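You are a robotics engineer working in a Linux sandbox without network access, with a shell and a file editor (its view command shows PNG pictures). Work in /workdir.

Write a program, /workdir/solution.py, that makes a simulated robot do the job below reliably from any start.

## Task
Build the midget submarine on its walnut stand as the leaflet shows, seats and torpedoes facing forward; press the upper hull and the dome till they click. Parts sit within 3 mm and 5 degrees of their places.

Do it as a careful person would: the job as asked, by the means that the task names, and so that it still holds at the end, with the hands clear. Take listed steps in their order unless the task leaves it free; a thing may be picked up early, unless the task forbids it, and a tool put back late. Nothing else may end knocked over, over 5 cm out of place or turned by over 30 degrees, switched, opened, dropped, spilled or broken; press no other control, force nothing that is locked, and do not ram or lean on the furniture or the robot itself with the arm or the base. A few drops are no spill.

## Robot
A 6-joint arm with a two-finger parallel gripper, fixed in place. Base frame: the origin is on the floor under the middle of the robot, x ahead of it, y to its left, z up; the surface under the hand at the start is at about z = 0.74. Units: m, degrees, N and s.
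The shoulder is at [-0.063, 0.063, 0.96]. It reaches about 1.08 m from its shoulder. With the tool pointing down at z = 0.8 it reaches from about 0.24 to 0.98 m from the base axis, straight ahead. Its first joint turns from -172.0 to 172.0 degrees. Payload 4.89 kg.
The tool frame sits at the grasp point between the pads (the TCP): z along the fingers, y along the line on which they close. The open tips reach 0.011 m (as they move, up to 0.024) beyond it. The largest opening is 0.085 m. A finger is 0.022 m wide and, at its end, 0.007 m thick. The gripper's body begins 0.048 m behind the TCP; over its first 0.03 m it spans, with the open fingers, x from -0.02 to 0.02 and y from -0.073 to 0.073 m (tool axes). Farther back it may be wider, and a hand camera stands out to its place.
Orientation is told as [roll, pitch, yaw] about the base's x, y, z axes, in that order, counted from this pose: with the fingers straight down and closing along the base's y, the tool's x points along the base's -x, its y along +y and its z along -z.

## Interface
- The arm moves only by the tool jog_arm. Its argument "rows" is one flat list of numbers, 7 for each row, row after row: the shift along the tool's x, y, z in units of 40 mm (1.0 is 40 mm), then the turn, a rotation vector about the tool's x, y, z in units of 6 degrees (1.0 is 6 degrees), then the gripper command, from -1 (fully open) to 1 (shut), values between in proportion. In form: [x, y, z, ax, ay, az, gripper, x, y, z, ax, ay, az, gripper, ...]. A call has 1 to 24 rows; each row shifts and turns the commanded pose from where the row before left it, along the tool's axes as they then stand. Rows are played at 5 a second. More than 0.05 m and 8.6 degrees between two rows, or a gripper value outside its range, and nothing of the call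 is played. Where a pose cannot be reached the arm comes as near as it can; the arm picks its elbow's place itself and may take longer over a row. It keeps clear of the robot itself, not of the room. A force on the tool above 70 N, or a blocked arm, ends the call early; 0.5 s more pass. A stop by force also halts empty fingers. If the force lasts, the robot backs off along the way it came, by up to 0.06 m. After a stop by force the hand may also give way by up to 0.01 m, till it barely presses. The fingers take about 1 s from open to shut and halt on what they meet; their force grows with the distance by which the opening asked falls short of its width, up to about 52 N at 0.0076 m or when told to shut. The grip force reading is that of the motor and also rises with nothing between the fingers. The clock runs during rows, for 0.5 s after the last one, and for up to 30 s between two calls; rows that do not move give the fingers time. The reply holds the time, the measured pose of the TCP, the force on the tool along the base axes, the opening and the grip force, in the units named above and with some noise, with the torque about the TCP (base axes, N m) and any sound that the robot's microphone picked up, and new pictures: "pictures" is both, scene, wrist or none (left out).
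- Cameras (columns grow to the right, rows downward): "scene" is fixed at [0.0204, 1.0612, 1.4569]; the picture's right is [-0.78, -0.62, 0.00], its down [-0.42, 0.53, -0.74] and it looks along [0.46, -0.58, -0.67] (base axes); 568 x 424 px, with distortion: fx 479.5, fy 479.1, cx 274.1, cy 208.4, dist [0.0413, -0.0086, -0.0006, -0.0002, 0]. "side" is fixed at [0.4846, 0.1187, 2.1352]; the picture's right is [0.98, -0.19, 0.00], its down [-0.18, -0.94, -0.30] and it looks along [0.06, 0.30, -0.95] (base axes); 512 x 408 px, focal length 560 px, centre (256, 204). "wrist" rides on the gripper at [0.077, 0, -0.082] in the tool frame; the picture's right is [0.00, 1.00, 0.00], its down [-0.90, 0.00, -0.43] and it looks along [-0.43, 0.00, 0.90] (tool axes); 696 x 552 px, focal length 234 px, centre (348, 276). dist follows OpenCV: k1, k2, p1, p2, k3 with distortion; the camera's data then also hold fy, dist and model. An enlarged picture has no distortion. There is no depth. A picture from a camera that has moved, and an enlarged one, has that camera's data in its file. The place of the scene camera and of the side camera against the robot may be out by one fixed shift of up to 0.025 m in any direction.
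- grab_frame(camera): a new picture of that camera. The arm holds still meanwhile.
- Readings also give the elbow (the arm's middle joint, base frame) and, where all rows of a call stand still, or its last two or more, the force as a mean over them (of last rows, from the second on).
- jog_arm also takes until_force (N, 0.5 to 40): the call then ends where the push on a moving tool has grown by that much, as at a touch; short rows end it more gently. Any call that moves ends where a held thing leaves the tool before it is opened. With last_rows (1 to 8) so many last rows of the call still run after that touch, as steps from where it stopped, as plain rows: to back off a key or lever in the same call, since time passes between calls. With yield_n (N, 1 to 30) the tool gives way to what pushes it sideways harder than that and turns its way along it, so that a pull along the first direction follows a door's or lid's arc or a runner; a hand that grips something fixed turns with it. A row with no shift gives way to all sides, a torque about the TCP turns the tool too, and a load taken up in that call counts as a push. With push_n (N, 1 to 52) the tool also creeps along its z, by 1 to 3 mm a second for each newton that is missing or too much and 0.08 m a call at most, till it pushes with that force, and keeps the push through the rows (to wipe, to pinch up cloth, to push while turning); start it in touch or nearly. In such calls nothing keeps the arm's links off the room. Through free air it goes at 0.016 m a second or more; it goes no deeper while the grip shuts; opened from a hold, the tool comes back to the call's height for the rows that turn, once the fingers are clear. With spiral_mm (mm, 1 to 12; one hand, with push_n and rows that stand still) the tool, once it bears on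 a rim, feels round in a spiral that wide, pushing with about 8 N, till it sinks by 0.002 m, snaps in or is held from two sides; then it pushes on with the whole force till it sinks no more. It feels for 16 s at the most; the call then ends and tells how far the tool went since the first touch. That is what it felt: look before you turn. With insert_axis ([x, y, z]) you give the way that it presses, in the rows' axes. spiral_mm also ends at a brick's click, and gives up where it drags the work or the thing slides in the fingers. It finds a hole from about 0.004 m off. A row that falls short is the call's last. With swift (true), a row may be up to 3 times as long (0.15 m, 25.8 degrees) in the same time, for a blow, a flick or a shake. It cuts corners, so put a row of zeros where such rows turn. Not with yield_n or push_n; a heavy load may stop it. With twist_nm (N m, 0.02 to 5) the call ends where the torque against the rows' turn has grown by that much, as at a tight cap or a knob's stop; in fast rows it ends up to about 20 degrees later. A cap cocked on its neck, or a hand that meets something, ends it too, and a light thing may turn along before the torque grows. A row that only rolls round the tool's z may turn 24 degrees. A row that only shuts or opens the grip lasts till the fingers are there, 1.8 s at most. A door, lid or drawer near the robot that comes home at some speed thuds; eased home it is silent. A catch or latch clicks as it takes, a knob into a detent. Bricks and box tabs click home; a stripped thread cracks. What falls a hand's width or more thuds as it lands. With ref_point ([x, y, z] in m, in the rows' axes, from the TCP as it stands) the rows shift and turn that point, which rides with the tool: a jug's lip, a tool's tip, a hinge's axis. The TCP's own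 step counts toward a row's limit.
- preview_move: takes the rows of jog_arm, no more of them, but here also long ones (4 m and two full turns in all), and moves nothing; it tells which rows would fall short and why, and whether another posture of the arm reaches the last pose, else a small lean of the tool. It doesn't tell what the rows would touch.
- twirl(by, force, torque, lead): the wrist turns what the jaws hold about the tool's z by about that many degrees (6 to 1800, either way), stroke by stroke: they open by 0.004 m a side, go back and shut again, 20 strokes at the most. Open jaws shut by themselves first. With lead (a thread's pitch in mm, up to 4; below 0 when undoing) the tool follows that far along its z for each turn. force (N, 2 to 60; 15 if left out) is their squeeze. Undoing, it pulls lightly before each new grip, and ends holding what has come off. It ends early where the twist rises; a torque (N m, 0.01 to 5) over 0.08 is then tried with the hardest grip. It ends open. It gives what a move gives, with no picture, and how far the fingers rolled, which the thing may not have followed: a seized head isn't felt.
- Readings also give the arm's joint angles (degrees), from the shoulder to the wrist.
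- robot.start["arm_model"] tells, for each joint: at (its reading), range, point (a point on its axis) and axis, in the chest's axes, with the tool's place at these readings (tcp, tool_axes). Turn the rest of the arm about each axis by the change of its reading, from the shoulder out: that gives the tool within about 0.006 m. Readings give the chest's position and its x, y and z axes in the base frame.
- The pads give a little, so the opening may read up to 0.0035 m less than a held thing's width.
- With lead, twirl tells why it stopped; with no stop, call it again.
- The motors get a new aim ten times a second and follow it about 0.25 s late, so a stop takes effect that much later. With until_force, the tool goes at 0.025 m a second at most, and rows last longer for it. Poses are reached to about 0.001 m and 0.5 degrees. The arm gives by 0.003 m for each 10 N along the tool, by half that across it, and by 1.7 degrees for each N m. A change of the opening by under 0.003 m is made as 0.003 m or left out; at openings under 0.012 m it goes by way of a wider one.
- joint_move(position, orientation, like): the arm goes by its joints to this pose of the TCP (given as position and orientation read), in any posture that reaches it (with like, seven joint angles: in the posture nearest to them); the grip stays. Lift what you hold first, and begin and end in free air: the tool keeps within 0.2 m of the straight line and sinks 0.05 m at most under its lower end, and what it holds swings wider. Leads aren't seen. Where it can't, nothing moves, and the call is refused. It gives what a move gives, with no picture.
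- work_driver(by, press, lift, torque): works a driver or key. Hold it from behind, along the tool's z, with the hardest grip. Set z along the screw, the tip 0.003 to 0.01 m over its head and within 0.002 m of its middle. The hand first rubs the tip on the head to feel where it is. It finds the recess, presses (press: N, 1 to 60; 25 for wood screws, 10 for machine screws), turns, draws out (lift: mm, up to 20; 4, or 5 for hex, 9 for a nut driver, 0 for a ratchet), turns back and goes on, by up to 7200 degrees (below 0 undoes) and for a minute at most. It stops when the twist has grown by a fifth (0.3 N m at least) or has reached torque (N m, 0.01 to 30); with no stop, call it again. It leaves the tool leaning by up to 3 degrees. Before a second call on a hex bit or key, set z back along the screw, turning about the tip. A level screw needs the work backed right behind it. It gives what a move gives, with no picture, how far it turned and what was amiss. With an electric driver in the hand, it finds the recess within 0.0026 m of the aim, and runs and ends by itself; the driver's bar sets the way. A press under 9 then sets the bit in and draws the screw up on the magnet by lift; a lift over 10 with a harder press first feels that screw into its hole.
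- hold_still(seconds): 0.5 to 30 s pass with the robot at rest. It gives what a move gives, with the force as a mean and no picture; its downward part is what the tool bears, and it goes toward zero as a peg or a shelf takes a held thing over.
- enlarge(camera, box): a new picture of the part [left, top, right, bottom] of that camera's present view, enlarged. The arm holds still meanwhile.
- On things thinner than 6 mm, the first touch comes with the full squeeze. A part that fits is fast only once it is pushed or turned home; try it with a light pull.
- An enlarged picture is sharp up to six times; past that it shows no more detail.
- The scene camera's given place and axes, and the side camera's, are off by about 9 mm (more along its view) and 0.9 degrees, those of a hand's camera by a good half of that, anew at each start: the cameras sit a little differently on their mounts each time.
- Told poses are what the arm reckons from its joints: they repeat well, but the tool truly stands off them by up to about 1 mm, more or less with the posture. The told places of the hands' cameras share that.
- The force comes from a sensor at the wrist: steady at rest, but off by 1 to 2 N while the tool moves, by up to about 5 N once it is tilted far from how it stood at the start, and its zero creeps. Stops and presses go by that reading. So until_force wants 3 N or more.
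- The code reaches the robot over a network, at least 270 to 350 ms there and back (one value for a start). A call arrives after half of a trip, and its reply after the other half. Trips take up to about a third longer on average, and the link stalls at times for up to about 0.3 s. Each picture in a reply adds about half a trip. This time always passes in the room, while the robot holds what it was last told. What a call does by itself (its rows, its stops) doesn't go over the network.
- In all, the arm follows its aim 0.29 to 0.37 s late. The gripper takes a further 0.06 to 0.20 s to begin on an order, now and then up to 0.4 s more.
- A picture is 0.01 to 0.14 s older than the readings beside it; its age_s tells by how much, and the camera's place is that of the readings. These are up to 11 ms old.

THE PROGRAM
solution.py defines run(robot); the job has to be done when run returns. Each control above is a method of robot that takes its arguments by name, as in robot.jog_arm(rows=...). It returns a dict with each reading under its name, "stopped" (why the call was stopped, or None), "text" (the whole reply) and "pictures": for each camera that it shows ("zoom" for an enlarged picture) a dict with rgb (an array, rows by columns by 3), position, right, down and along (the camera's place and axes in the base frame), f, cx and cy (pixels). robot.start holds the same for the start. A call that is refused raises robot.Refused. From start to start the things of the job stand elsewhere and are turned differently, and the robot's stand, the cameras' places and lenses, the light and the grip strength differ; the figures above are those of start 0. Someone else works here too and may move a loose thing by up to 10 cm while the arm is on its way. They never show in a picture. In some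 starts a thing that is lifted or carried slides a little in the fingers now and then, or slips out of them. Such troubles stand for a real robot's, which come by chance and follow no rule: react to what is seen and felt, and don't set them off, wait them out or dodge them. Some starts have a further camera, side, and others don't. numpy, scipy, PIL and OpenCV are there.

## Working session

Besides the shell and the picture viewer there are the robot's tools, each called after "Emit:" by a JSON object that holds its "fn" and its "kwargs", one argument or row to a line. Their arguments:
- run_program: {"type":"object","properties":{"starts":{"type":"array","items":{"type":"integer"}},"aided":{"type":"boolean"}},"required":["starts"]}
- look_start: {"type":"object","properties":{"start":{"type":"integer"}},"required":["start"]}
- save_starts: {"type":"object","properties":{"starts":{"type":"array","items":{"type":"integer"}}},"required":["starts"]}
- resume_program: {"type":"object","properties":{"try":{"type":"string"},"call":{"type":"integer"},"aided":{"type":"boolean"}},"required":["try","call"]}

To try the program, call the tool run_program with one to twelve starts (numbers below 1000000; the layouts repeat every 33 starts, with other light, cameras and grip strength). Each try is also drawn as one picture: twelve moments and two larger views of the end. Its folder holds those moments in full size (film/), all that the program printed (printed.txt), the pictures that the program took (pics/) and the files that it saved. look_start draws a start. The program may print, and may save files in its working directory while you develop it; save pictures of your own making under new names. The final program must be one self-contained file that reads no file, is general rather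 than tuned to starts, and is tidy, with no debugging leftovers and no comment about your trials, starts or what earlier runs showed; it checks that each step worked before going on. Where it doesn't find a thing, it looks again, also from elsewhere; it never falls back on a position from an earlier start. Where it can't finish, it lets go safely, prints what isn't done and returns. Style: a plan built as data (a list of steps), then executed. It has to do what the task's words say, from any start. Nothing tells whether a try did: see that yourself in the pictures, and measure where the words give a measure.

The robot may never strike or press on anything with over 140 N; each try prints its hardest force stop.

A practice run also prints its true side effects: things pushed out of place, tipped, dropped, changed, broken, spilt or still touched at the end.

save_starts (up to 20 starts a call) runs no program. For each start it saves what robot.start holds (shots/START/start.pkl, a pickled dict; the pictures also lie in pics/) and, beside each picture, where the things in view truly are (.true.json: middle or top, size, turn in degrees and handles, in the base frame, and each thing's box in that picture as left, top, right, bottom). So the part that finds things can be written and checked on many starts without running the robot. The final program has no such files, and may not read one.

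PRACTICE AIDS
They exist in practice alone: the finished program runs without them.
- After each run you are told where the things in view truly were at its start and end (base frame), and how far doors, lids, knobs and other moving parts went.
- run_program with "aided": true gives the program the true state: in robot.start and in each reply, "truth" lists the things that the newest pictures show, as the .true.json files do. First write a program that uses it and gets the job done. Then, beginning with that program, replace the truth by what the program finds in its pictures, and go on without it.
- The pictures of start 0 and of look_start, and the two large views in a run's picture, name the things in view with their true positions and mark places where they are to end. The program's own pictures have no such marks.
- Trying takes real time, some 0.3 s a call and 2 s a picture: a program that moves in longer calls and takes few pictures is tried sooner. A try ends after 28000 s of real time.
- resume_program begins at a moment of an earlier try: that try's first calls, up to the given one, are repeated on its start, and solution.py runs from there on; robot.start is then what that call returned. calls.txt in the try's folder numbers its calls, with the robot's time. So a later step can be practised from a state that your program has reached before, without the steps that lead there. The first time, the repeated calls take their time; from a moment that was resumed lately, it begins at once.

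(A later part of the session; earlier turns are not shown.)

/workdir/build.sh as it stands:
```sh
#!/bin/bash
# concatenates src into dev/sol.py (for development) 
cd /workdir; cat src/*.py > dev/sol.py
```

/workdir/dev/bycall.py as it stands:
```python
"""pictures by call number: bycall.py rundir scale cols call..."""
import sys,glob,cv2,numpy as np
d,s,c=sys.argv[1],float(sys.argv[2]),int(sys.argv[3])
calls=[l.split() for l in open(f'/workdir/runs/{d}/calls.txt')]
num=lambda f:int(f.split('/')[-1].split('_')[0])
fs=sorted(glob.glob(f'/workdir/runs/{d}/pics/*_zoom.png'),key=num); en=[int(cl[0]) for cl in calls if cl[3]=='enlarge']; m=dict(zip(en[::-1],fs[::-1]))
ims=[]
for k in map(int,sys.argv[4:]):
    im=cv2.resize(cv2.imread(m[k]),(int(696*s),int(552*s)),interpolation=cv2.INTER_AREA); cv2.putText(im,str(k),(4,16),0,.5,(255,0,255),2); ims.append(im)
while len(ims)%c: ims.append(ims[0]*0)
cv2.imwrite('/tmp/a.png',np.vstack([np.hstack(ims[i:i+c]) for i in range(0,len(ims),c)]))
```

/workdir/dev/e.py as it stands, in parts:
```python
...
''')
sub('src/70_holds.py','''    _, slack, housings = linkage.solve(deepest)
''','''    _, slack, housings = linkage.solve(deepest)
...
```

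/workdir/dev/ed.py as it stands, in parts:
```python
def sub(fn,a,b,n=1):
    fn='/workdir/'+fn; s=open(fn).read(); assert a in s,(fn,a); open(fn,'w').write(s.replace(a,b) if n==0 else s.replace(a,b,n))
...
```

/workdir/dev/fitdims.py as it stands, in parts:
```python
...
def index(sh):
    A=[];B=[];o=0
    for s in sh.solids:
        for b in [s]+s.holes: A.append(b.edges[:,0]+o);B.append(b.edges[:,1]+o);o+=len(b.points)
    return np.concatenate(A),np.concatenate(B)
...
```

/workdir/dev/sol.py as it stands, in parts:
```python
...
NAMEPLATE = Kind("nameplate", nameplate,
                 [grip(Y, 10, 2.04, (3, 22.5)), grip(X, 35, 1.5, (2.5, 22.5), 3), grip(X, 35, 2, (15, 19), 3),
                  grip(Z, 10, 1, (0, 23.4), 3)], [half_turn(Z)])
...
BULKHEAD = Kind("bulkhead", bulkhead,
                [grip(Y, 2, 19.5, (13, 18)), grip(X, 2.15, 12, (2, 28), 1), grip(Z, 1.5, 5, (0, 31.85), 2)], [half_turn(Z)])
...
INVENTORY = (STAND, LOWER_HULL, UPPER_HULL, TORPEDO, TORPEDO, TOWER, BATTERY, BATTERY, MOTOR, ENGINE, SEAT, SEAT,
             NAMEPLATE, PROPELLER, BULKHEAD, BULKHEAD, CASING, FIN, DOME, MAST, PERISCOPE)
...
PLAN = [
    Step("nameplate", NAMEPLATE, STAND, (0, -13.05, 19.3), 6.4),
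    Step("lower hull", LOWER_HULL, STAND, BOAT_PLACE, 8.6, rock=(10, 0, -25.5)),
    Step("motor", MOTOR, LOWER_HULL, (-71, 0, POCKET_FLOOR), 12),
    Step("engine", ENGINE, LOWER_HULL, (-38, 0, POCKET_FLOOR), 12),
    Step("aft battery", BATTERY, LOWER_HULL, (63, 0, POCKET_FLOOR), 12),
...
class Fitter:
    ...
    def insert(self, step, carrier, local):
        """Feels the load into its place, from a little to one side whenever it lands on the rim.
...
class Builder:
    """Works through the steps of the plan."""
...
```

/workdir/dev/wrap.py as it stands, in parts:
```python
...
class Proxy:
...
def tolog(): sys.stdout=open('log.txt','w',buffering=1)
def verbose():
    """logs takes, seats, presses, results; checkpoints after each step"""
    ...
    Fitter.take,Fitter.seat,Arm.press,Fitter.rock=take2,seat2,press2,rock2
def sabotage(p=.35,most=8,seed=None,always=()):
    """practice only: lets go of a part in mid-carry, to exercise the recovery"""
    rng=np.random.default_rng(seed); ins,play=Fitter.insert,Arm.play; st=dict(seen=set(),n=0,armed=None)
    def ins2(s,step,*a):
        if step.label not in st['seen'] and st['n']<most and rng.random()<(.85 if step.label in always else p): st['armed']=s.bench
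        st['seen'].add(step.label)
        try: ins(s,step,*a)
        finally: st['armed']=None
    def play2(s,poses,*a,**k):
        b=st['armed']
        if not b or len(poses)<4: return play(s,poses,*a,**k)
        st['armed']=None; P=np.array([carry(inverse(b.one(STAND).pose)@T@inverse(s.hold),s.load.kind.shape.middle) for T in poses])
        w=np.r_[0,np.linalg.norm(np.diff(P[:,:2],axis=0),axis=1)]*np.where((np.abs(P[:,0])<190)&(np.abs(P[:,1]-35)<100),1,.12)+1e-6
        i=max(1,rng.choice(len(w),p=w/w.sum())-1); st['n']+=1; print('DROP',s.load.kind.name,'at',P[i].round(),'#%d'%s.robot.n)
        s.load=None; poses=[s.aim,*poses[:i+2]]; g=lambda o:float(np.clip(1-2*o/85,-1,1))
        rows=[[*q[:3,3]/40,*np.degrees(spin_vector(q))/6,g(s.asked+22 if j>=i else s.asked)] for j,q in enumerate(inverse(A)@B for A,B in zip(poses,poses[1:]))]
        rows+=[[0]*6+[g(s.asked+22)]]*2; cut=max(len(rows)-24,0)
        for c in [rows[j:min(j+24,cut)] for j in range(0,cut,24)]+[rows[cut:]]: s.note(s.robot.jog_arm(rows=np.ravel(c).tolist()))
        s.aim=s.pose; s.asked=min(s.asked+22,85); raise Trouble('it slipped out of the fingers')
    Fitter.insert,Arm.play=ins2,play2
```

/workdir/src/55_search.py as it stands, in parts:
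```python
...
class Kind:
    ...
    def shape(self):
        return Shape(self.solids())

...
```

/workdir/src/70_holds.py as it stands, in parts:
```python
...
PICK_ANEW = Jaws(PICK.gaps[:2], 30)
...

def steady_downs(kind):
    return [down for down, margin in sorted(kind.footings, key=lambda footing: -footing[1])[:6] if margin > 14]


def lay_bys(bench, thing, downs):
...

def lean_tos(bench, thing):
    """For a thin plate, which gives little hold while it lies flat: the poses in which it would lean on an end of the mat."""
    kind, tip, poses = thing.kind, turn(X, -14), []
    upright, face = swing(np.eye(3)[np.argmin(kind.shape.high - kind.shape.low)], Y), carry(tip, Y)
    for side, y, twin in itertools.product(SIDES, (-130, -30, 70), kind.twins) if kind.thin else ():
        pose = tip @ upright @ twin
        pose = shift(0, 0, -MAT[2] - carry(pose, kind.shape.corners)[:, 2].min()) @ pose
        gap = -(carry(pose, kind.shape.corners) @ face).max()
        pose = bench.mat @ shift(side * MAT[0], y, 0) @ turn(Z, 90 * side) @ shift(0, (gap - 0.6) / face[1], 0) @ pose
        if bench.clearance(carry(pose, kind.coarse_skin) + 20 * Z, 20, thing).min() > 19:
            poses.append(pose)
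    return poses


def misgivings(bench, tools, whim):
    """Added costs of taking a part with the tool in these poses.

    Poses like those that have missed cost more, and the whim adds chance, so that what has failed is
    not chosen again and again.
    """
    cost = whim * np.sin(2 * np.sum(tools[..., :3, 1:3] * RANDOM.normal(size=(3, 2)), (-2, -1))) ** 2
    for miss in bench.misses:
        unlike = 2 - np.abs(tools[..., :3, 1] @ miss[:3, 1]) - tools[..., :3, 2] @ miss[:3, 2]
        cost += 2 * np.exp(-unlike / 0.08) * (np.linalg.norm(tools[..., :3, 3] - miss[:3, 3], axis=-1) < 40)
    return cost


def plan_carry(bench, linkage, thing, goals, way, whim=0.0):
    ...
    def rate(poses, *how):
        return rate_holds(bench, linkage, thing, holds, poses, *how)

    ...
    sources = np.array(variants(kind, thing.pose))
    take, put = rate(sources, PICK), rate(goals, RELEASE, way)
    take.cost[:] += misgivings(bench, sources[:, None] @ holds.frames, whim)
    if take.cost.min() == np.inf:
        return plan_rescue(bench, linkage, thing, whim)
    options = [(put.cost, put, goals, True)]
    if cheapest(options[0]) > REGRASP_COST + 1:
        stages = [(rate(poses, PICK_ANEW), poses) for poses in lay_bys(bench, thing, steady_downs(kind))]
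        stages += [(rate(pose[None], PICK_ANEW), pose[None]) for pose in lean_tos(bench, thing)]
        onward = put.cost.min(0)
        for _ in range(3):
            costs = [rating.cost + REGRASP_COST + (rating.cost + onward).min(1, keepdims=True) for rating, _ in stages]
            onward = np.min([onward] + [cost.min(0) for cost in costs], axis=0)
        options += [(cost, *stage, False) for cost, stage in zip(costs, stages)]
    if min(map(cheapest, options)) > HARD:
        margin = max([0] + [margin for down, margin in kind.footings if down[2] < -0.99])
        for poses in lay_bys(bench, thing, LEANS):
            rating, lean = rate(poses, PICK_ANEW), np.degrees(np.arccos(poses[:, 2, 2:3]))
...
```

```bash
cd /workdir && cat src/58_ground.py; cat dev/t25.py; sed -n '/^class Kind/,/^def /p' src/*.py | head -90
```

```text
# ---------------------------------------------------------------- what else is on the table

def raised_points(views, mat):
    """Features that two views agree on and that stand above the table, off the mat."""
    sift, matcher, features = cv2.SIFT_create(500), cv2.BFMatcher(), []
    for view in views:
        keys, marks = sift.detectAndCompute(view.rgb, 1 - silhouette(view, *view.screens[0]))
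        if len(keys) > 10:
            features.append((view.eye, view.rays(np.array([key.pt for key in keys])), marks))
    found = [np.zeros((0, 3))]
    for (a, rays_a, marks_a), (b, rays_b, marks_b) in itertools.combinations(features, 2):
        if 100 < np.linalg.norm(a - b) < 320:
            pairs = [(m.queryIdx, m.trainIdx) for m, rival in matcher.knnMatch(marks_a, marks_b, 2)
                     if m.distance < 0.8 * rival.distance]
            i, j = np.array(pairs, int).reshape(-1, 2).T
            normal = np.cross(rays_a[i], rays_b[j])
            depth = np.sum(np.cross(b - a, rays_b[j]) * normal, 1) / (np.sum(normal ** 2, 1) + 1e-9)
            found.append((a + rays_a[i] * depth[:, None])[(np.abs(unit(normal) @ (b - a)) < 2) & (depth > 50)])
    points = carry(inverse(mat), np.concatenate(found))
    beyond = (np.abs(points[:, :2]) - MAT[:2]).max(1)
    return points[(beyond > 0) & (beyond < 300) & (points[:, 2] > 0) & (points[:, 2] < 250)]


def find_leaflet(views, mat):
    """The wedge under the leaning leaflet, in the mat's frame; None if there is no such card."""
    points, best = raised_points(views, mat), []
    for _ in range(300 if len(points) > 30 else 0):
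        a, b, c = points[RANDOM.choice(len(points), 3, replace=False)]
        normal = unit(np.cross(b - a, c - a))
        if 0.2 < abs(normal[2]) < 0.95:
            best = max(best, points[np.abs((points - a) @ normal) < 2.5], key=len)
    if len(best) < 30:
        return None
    normal = np.linalg.svd(best - best.mean(0), full_matrices=False)[2][2]
    normal *= np.sign(normal[2])
    side = unit(np.cross(Z, normal))
    slope = np.cross(normal, side)
    foot = best.mean(0) - slope * (best[:, 2].mean() + MAT[2]) / slope[2]
    ends = np.percentile((best - foot) @ side, (0.5, 99.5)) + (-35, 35)
    card = np.array([foot + side * end + slope * rise for end in ends for rise in (0, 340)])
    return Shape([Solid(np.r_[card, card * (1, 1, 0) - Z * (MAT[2] + 1)], "table")])


def paint_votes(evidence, points, paint):
    """In how many views each point has the colour of a paint."""
    return sum(evidence_table()[PAINT_INDEX[paint]][item.at(points)] > 0 for item in evidence)


def mat_cells(mat, pitch):
    return carry(mat, np.stack(np.meshgrid(*[np.arange(pitch / 2 - half, half, pitch) for half in MAT[:2]], [0]), -1)[:, :, 0])


def find_rests(evidence, mat):
    """The wooden rests on the mat, each as a block over its foot."""
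    def wooden(points):
        wood = paint_votes(evidence, points, "wood")
        return (wood >= 2) & (wood > 3 * paint_votes(evidence, points, "mat"))

    cells = mat_cells(mat, 2.0)
    feet = cv2.morphologyEx(wooden(cells + Z).astype(np.uint8), cv2.MORPH_OPEN, np.ones((2, 2)))
    count, labels = cv2.connectedComponents(cv2.dilate(feet, np.ones((5, 5))))
    rests = []
    for foot in (cells[(labels == k) & (feet > 0)] for k in range(1, count)):
        if len(foot) >= 8:
            height = 5 + 3 * sum(wooden(foot + Z * level).mean() > 0.25 for level in (5, 8, 11))
            rests.append(Shape([Solid((foot[:, None] + box(1, 1, (0, height))).reshape(-1, 3), "wood")]))
    return rests
"""dry run of one step from checkpoints: t25.py run:ck ..."""
from kin import *
for a in sys.argv[1:]:
    run,n=a.split(':'); arm,bench,d=state(run,int(n)); PL=sol.PLAN[:]; sol.PLAN[:]=PL[:len(d['extra'] or {})+1]; dry(run,int(n),-1); sol.PLAN[:]=PL
class Kind:
    """A sort of thing: its shape, how it looks and rests, the turns that leave it the same, and whether it can tip."""

    def __init__(self, name, solids, grips=(), twins=(), axle=None, tips=True):
        self.name, self.solids, self.axle, self.grips, self.tips = name, solids, axle, grips, tips
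        self.twins = [np.eye(4), *twins]

    @cached_property
    def shape(self):
        return Shape(self.solids())

    @property
    def small(self):
        return self.shape.radius < 60

    @property
    def thin(self):
        return (self.shape.high - self.shape.low).min() < 6

    @cached_property
    def outermost(self):
        return self.shape.corners[np.unique((SIGHTS @ self.shape.corners.T).argmax(1))]

    @cached_property
    def fine_skin(self):
        return self.shape.skin(2.5)

    @cached_property
    def coarse_skin(self):
        return self.shape.skin(8.0)

    @cached_property
    def balance(self):
        """The centre of the shape's volume."""
        points = np.stack(np.meshgrid(*np.linspace(self.shape.low, self.shape.high, 22)[1:-1].T), -1).reshape(-1, 3)
        return points[self.shape.clearance(points, 1.0) < 0].mean(0)

    @cached_property
    def footings(self):
        """The directions in which it can rest on a plane, and by how many degrees it may tilt on each."""
        hull = Solid(self.shape.corners, "mat")
        found = []
        for k, normal in enumerate(hull.normals):
            ends = hull.points[hull.edges[(hull.edges[:, 2:] == k).any(1), :2]] - self.balance
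            height = ends[0, 0] @ normal
            outward = unit(np.cross(ends[:, 1] - ends[:, 0], normal))
            outward *= np.sign(np.sum(outward * (ends[:, 0] - ends.mean((0, 1))), 1))[:, None]
            found.append((normal, np.degrees(np.arctan2(np.sum(outward * ends[:, 0], 1).min(), height))))
        return [(normal, margin) for normal, margin in found if margin > 0]

    @cached_property
    def looks(self):
        """From each sight: points on the visible surface about the middle, their paints, and the area."""
        shape, found = self.shape, []
        for sight in SIGHTS:
            axes = swing(Z, sight)[:3, :3]
            eye = shape.middle + sight * (200 + 2 * shape.radius)
            flat = (shape.corners - shape.middle) @ axes[:, :2]
            hull = cv2.convexHull(flat.astype(np.float32))
            pitch = np.sqrt(cv2.contourArea(hull) / 400)
            grid = np.meshgrid(*[np.arange(low - pitch / 2, high + pitch, pitch) for low, high in zip(flat.min(0), flat.max(0))])
            grid = np.stack(grid, -1).reshape(-1, 2) @ axes[:, :2].T
            rays = unit(shape.middle + grid + RANDOM.uniform(-0.3, 0.3, grid.shape) * pitch - eye)
            depth, paint, _ = shape.cast(eye, rays)
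            hits = np.flatnonzero(paint >= 0)
            chosen = np.resize(RANDOM.permutation(hits), 300)
            found.append((eye + rays[chosen] * depth[chosen, None] - shape.middle, paint[chosen], len(hits) * pitch ** 2))
        return [np.array(column) for column in zip(*found)]

    def nearest_twin(self, pose, like):
        """The pose that looks the same as this one and is turned the least from another."""
        poses = [pose @ twin for twin in self.twins]
        if self.axle is not None:
            for k, twin in enumerate(poses):
                R = twin[:3, :3].T @ like[:3, :3]
                sine = self.axle @ (R - R.T)[(2, 0, 1), (1, 2, 0)]
                poses[k] = twin @ turn(self.axle, np.degrees(np.arctan2(sine, np.trace(R) - self.axle @ R @ self.axle)))
        return min(poses, key=lambda twin: apart(twin, like)[1])

    def same(self, A, B, distance, degrees):
        A, middle = self.nearest_twin(A, B), shift(self.shape.middle)
        return bool(np.all(np.less(apart(A @ middle, B @ middle), (distance, degrees))))


def colour_scores(kind, turns, middles, evidence, count):
```

```bash
cd /workdir && python dev/bycall.py 035_start3353 0.6 3 688 695 709 716 737 744 2>&1 | tail -3; grep -n "enlarge" runs/035_start3353/calls.txt | awk '$1>660 && $1<700' | cut -c1-60 | head -20; sed -n 660,700p runs/035_start3353/calls.txt | cut -c1-110
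```

```text
    im=cv2.resize(cv2.imread(m[k]),(int(696*s),int(552*s)),interpolation=cv2.INTER_AREA); cv2.putText(im,str(k),(4,16),0,.5,(255,0,255),2); ims.append(im)
                             ~^^^
KeyError: 688
6:6 7.7 s enlarge
69:69 139.5 s enlarge
660:660 1492.6 s enlarge
662:662 1498.3 s enlarge
665:665 1507.7 s enlarge
667:667 1512.7 s enlarge
670:670 1526.6 s enlarge
675:675 1540.3 s enlarge
680:680 1552.1 s enlarge
682:682 1557.1 s enlarge
685:685 1565.5 s enlarge
687:687 1569.7 s enlarge
689:689 1574.6 s enlarge
691:691 1579.5 s enlarge
693:693 1584.3 s enlarge
695:695 1588.5 s enlarge
698:698 1601.8 s enlarge
660 1492.6 s enlarge
661 1497.9 s jog_arm
662 1498.3 s enlarge
663 1504.2 s jog_arm
664 1507.3 s jog_arm
665 1507.7 s enlarge
666 1512.4 s jog_arm
667 1512.7 s enlarge
668 1520.7 s jog_arm
669 1526.3 s jog_arm
670 1526.6 s enlarge
671 1529.3 s jog_arm
672 1532.0 s jog_arm
673 1534.6 s jog_arm
674 1540.0 s jog_arm
675 1540.3 s enlarge
676 1544.1 s jog_arm
677 1545.8 s jog_arm
678 1547.8 s jog_arm
679 1551.8 s jog_arm
680 1552.1 s enlarge
681 1556.8 s jog_arm
682 1557.1 s enlarge
683 1563.1 s jog_arm
684 1565.2 s jog_arm
685 1565.5 s enlarge
686 1569.4 s jog_arm
687 1569.7 s enlarge
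688 1574.3 s jog_arm
689 1574.6 s enlarge
690 1579.1 s jog_arm
691 1579.5 s enlarge
692 1584.0 s jog_arm
693 1584.3 s enlarge
694 1588.2 s jog_arm
695 1588.5 s enlarge
696 1596.1 s jog_arm
697 1601.5 s jog_arm
698 1601.8 s enlarge
699 1604.5 s jog_arm
700 1606.8 s jog_arm
```

```bash
cd /workdir && grep enlarge runs/035_start3349/calls.txt | awk '$1>512 && $1<530 {printf "%s ",$1}'; python dev/bycall.py 035_start3349 0.55 3 $(grep enlarge runs/035_start3349/calls.txt | awk '$1>519 && $1<533 {printf "%s ",$1}') && cp /tmp/a.png /tmp/b.png; python dev/bycall.py 035_start3353 0.55 3 670 675 680 682 685 687
```

```text
516 521 526 528 
```

View /tmp/a.png

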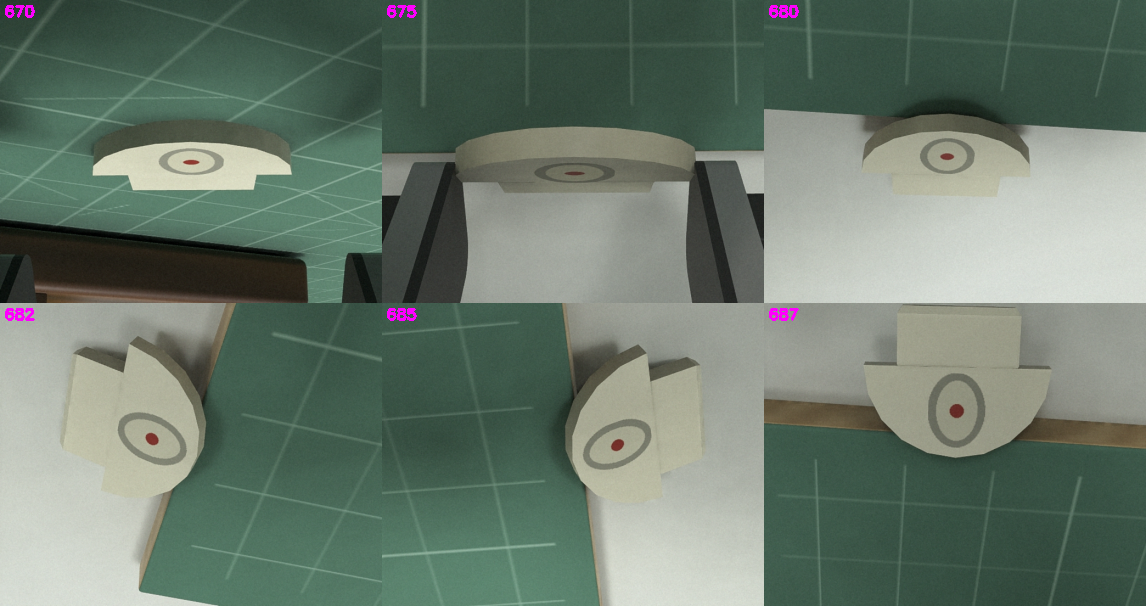

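View /tmp/b.png

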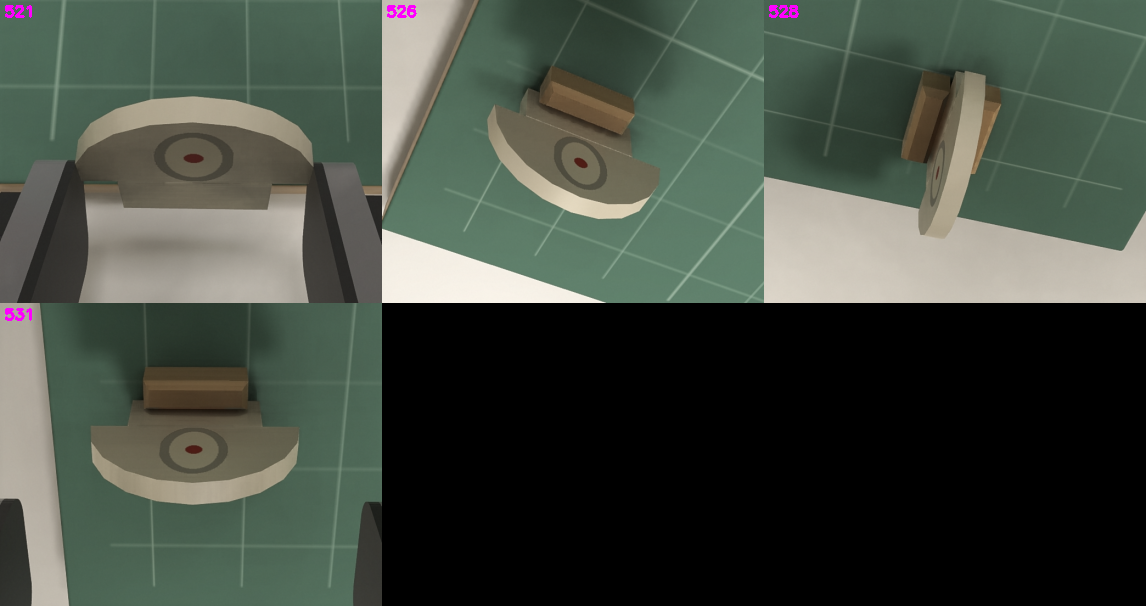

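```bash
cd /workdir && cat dev/ed.py && python - <<'E'
import sys; sys.path.insert(0,'dev')
import re
p='src/70_holds.py'; s=open(p).read()
a=s.index('def lean_tos'); b=s.index('def misgivings')
s=s[:a]+s[b:]
s=s.replace('''        stages += [(rate(pose[None], PICK_ANEW), pose[None]) for pose in lean_tos(bench, thing)]\n''','')
s=s.replace('''def steady_downs(kind):
    return [down for down, margin in sorted(kind.footings, key=lambda footing: -footing[1])[:6] if margin > 14]
''','''def steady_downs(kind):
    """The sides on which a part may be set down. A thin plate gives little hold lying flat, so it may be stood on its foot."""
    return [down for down, margin in sorted(kind.footings, key=lambda footing: -footing[1])[:6] if margin > 14] + [-Z] * kind.thin
''')
open(p,'w').write(s)
E
./build.sh; cd dev; cat kin.py | head -80; OMP_NUM_THREADS=1 python - <<'E'
from kin import *
print([ (d.round(2),round(m,1)) for d,m in BULKHEAD.footings]); print([ (d.round(2),round(m,1)) for d,m in NAMEPLATE.footings]); print([k.name for k in INVENTORY if k.thin])
E
```

```text
def sub(fn,a,b,n=1):
    fn='/workdir/'+fn; s=open(fn).read(); assert a in s,(fn,a); open(fn,'w').write(s.replace(a,b) if n==0 else s.replace(a,b,n))
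def cut(fn,a,b,new):
    """replace from marker a up to (not including) marker b; b=None: to the end"""
    fn='/workdir/'+fn; s=open(fn).read(); i=s.index(a); j=len(s) if b is None else s.index(b,i+1); open(fn,'w').write(s[:i]+new+s[j:])
"""kinematic dry run of the whole plan from a checkpoint, no vision, no physics"""
from wrap import *
import glob
def state(run,n=None):
    run=f'/workdir/runs/{run}'
    if n is None: n=min(int(f.split('ck')[-1][:-4]) for f in glob.glob(f'{run}/ck*.pkl'))
    d=pickle.load(open(f'{run}/ck{n}.pkl','rb')); st=pickle.load(open(f'{run}/start.pkl','rb'))
    class R: start=st; n=0
    return KArm(R),load_bench(d['bench']),d
class KArm(Arm):
    rows=0; worst=99
    def play(s,poses,rest=0,**o):
        s.rows+=len(poses)+rest+4
        if len(poses):
            if not s.linkage.reaches(np.array(poses),0).all(): print('     !! unreachable rows',traceback.extract_stack(limit=3)[0].name)
            if getattr(s,'bench',None) and traceback.extract_stack(limit=3)[0].name in('travel','click','right','let_go'): s.audit([s.pose]+list(poses))
            s.pose=s.aim=poses[-1]
        s.opening=max(s.asked,getattr(s,'width',0))
    def audit(s,poses):
        P=[between(A,B,k) for A,B in zip(poses,poses[1:]) for k in np.arange(1,9)/8]; worst=(99,)
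        for i,T in enumerate(P):
            op=round(max(s.asked,getattr(s,'width',0)) if s.load or i>32 else s.opening+(s.asked-s.opening)*i/32)
            for t in s.bench.things:
                if np.linalg.norm(t.middle-T[:3,3])<t.kind.shape.radius+150: worst=min(worst,(gripper(op).clearance(carry(inverse(T)@t.pose,t.kind.fine_skin),4).min(),t.kind.name,i,len(P),op))
        if worst[0]<.7: print('     !! close',worst,[f.name for f in traceback.extract_stack(limit=6)[:-2]])
    def settle(s,goal,*a): s.play([goal])
    def press(s,*a): return s.pose
    def feel(s,goal,force,step):
        f=sys._getframe(1).f_code.co_name
        if f=='set_down': s.play(s.line(s.aim,shift(0,0,6)@goal,step)); return True
        s.play(s.line(s.aim,goal,step)); return f=='click'
class KCam(Camera):
    def frame_up(s,*a): pass
class KScout(Scout):
    def examine(s,t): s.close_ups(t.points,2,t)
    def sight(s,t,*a):
        if not s.arm.load and not s.in_view(t): print("     hidden",t.kind.name)
    def sight_load(s,*a): return False
    def measure(s,t,v): return Fit(t.pose,1,99)
    def confirm(s,t,p,v): return Fit(t.pose,1,99)
    def align(s,*a): pass
    def take_stock(s,*a): pass
class KFit(Fitter):
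    def take(s,thing,plan):
        s.log.append('%s%s(%.1f %d>%d w%d/%d)'%(thing.kind.name,'' if plan.final else '*',plan.cost,angle((plan.source@plan.hold)[:3,2],-Z),-1 if plan.goal is None else angle((plan.goal@plan.hold)[:3,2],-Z),plan.width,plan.opening)) if plan.cost>s.show or not plan.final else 0
        s.arm.width=plan.width; Fitter.take(s,thing,plan)
    def seat(s,step,tool,*a): s.arm.pose=s.arm.aim=tool; return 0.
    def let_go(s,o): s.arm.width=0; Fitter.let_go(s,o)
    def click(s,*a): Fitter.click(s,*a); s.arm.clicks+=1; return True
def dry(run,n=None,show=1.5,edit=None):
    arm,bench,d=state(run,n); cam=KCam(arm); cam.mount=d['mount']; b=Builder(KScout(cam,Pilot(arm,bench))); b.fitter=KFit(b.scout); b.fitter.log=[]; b.fitter.show=show
    b.done={k:bench.things[i] for k,i in (d['extra'] or {}).items()}; b.surveyed=True; sol.TRIES_PER_STEP=5; t=time.process_time()
    if edit: edit(bench)
    if os.environ.get('AUDIT'): arm.bench=bench
    b.build(); print(run,'left',len(b.left()),'rows %ds cpu %ds'%(arm.rows/5,time.process_time()-t),' '.join(b.fitter.log)); return b
if __name__=='__main__':
    for r in sys.argv[1:]: dry(r)
[(array([-1., -0., -0.]), np.float64(81.7)), (array([ 0.  , -0.89,  0.45]), np.float64(0.0)), (array([ 0.  , -0.85, -0.52]), np.float64(6.7)), (array([ 0.  , -0.71,  0.71]), np.float64(2.2)), (array([-0.  , -0.45,  0.89]), np.float64(5.3)), (array([-0.  , -0.16,  0.99]), np.float64(7.7)), (array([-0., -0., -1.]), np.float64(4.9)), (array([0.  , 0.16, 0.99]), np.float64(7.7)), (array([-0.  ,  0.45,  0.89]), np.float64(5.3)), (array([0.  , 0.71, 0.71]), np.float64(2.2)), (array([-0.  ,  0.85, -0.52]), np.float64(6.7)), (array([-0.  ,  0.89,  0.45]), np.float64(0.0)), (array([ 1.,  0., -0.]), np.float64(81.7))]
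[(array([-1., -0., -0.]), np.float64(3.3)), (array([ 0., -1.,  0.]), np.float64(78.8)), (array([-0., -0., -1.]), np.float64(4.9)), (array([-0., -0.,  1.]), np.float64(9.9)), (array([ 0.,  1., -0.]), np.float64(78.8)), (array([ 1., -0., -0.]), np.float64(3.3))]
['nameplate', 'bulkhead', 'bulkhead']
```

```bash
cd /workdir/dev && ls ../runs/035_start3353/ck* ../runs/035_start3349/ck5* ../runs/035_start3336/ck[56]* | xargs -n1 basename | tr '\n' ' '; OMP_NUM_THREADS=1 python t25.py 035_start3353:658 035_start3353:638 035_start3349:504 035_start3336:553 035_start3336:684 2>&1 | cut -c1-400
```

```text
ck553.pkl ck573.pkl ck594.pkl ck61.pkl ck658.pkl ck684.pkl ck504.pkl ck524.pkl ck547.pkl ck576.pkl ck117.pkl ck141.pkl ck192.pkl ck256.pkl ck277.pkl ck307.pkl ck375.pkl ck402.pkl ck427.pkl ck447.pkl ck466.pkl ck493.pkl ck520.pkl ck546.pkl ck574.pkl ck61.pkl ck638.pkl ck658.pkl ck678.pkl ck707.pkl ck728.pkl ck755.pkl ck783.pkl Traceback (most recent call last):
  File "/workdir/dev/t25.py", line 4, in <module>
    run,n=a.split(':'); arm,bench,d=state(run,int(n)); PL=sol.PLAN[:]; sol.PLAN[:]=PL[:len(d['extra'] or {})+1]; dry(run,int(n),-1); sol.PLAN[:]=PL
                                                                                                                 ~~~^^^^^^^^^^^^^^^
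  File "/workdir/dev/kin.py", line 55, in dry
    b.build(); print(run,'left',len(b.left()),'rows %ds cpu %ds'%(arm.rows/5,time.process_time()-t),' '.join(b.fitter.log)); return b
    ~~~~~~~^^
  File "/workdir/dev/sol.py", line 2454, in build
    self.advance(step)
    ~~~~~~~~~~~~^^^^^^
  File "/workdir/dev/sol.py", line 2475, in advance
    plan = plan_carry(bench, self.arm.linkage, part, goals, place[:3, :3] @ step.way, whim)
  File "/workdir/dev/sol.py", line 1766, in plan_carry
    stages = [(rate(poses, PICK_ANEW), poses) for poses in lay_bys(bench, thing, steady_downs(kind))]
                                                                                 ~~~~~~~~~~~~^^^^^^
  File "/workdir/dev/sol.py", line 1704, in steady_downs
    return [down for down, margin in sorted(kind.footings, key=lambda footing: -footing[1])[:6] if margin > 14] + [-Z] * kind.thin
                                                                                                                  ~~~~~^~~~~~~~~~~
TypeError: can't multiply sequence by non-int of type 'numpy.bool'
```

```bash
cd /workdir/dev && python -c "
from ed import *
sub('src/55_search.py','return (self.shape.high - self.shape.low).min() < 6','return bool((self.shape.high - self.shape.low).min() < 6)')" && ../build.sh && OMP_NUM_THREADS=1 python t25.py 035_start3353:658 035_start3353:638 035_start3349:504 035_start3336:553 035_start3336:684 2>&1 | cut -c1-400
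```

```text
035_start3353 left 0 rows 81s cpu 8s bulkhead*(11.3 44>45 w39/49) bulkhead(0.2 0>0 w39/49)
035_start3353 left 0 rows 114s cpu 33s bulkhead*(22.8 0>0 w31/37) bulkhead*(11.1 44>45 w39/49) bulkhead(0.2 0>0 w39/49)
035_start3349 left 0 rows 104s cpu 10s bulkhead*(17.1 0>0 w39/49) bulkhead*(11.1 45>45 w39/49) bulkhead(0.2 0>0 w39/49)
035_start3336 left 0 rows 108s cpu 25s bulkhead*(21.5 0>0 w31/42) bulkhead*(11.2 45>44 w39/49) bulkhead(0.2 0>0 w39/49)
035_start3336 left 0 rows 84s cpu 4s bulkhead*(12.0 43>45 w39/49) bulkhead(0.2 0>0 w39/49)
```

```bash
cd /workdir && cat > solution.py <<'E'
import sys; sys.path.insert(0,'/workdir/dev')
from wrap import *
def run(robot):
    tolog(); verbose(); sabotage(0,5,always=('nameplate','aft bulkhead','fore bulkhead'),near=0); sol.TRIES_PER_STEP=10; sol.SNAGS=(Trouble,); sol.PLAN[:]=sol.PLAN[:2]+sol.PLAN[8:10]; Builder.flaws=lambda s:[]
    try: sol.run(Proxy(robot))
    except Exception: traceback.print_exc(file=sys.stdout)
E
python - <<'E'
import sys; sys.path.insert(0,'dev')
from ed import *
sub('dev/wrap.py','def sabotage(p=.35,most=8,seed=None,always=()):','def sabotage(p=.35,most=8,seed=None,always=(),near=1):')
sub('dev/wrap.py','<100),1,.12)','<100),near,.12)')
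sub('dev/wrap.py','(.85 if step.label in always','(.95 if step.label in always')
E
ls runs/035_start3344 runs/035_start3344/film | head -60; cat dev/ends.py
```

```text
runs/035_start3344:
acc110.pkl
acc251.pkl
acc529.pkl
acc54.pkl
acc585.pkl
acc639.pkl
acc695.pkl
acc749.pkl
acc805.pkl
acc857.pkl
calls.txt
ck116.pkl
ck144.pkl
ck179.pkl
ck203.pkl
ck267.pkl
ck286.pkl
ck306.pkl
ck330.pkl
ck356.pkl
ck387.pkl
ck406.pkl
ck434.pkl
ck454.pkl
ck479.pkl
ck547.pkl
ck599.pkl
ck61.pkl
ck655.pkl
ck709.pkl
ck765.pkl
ck820.pkl
ck871.pkl
film
film.png
fits.pkl
log.txt
pics
printed.txt
shots.pkl
solution.py
start.pkl

runs/035_start3344/film:
00_0s.png
01_49s.png
02_125s.png
03_213s.png
04_303s.png
05_434s.png
06_622s.png
07_874s.png
08_1148s.png
09_1455s.png
10_1701s.png
11_1905s.png
"""end pictures of runs: the last close-ups of the final review"""
import sys,glob,cv2,numpy as np
rows=[]
for d in sorted(glob.glob('/workdir/runs/'+sys.argv[1]+'*')):
    fs=sorted(glob.glob(d+'/pics/*_zoom.png'),key=lambda f:int(f.split('/')[-1].split('_')[0]))[-int(sys.argv[2]):]
    ims=[cv2.resize(cv2.imread(f),None,fx=float(sys.argv[3]),fy=float(sys.argv[3]),interpolation=cv2.INTER_AREA) for f in fs]
    cv2.putText(ims[0],d.split('start')[-1],(5,22),0,.7,(255,0,255),2); rows.append(np.hstack(ims))
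cv2.imwrite('/tmp/a.png',np.vstack(rows))
```

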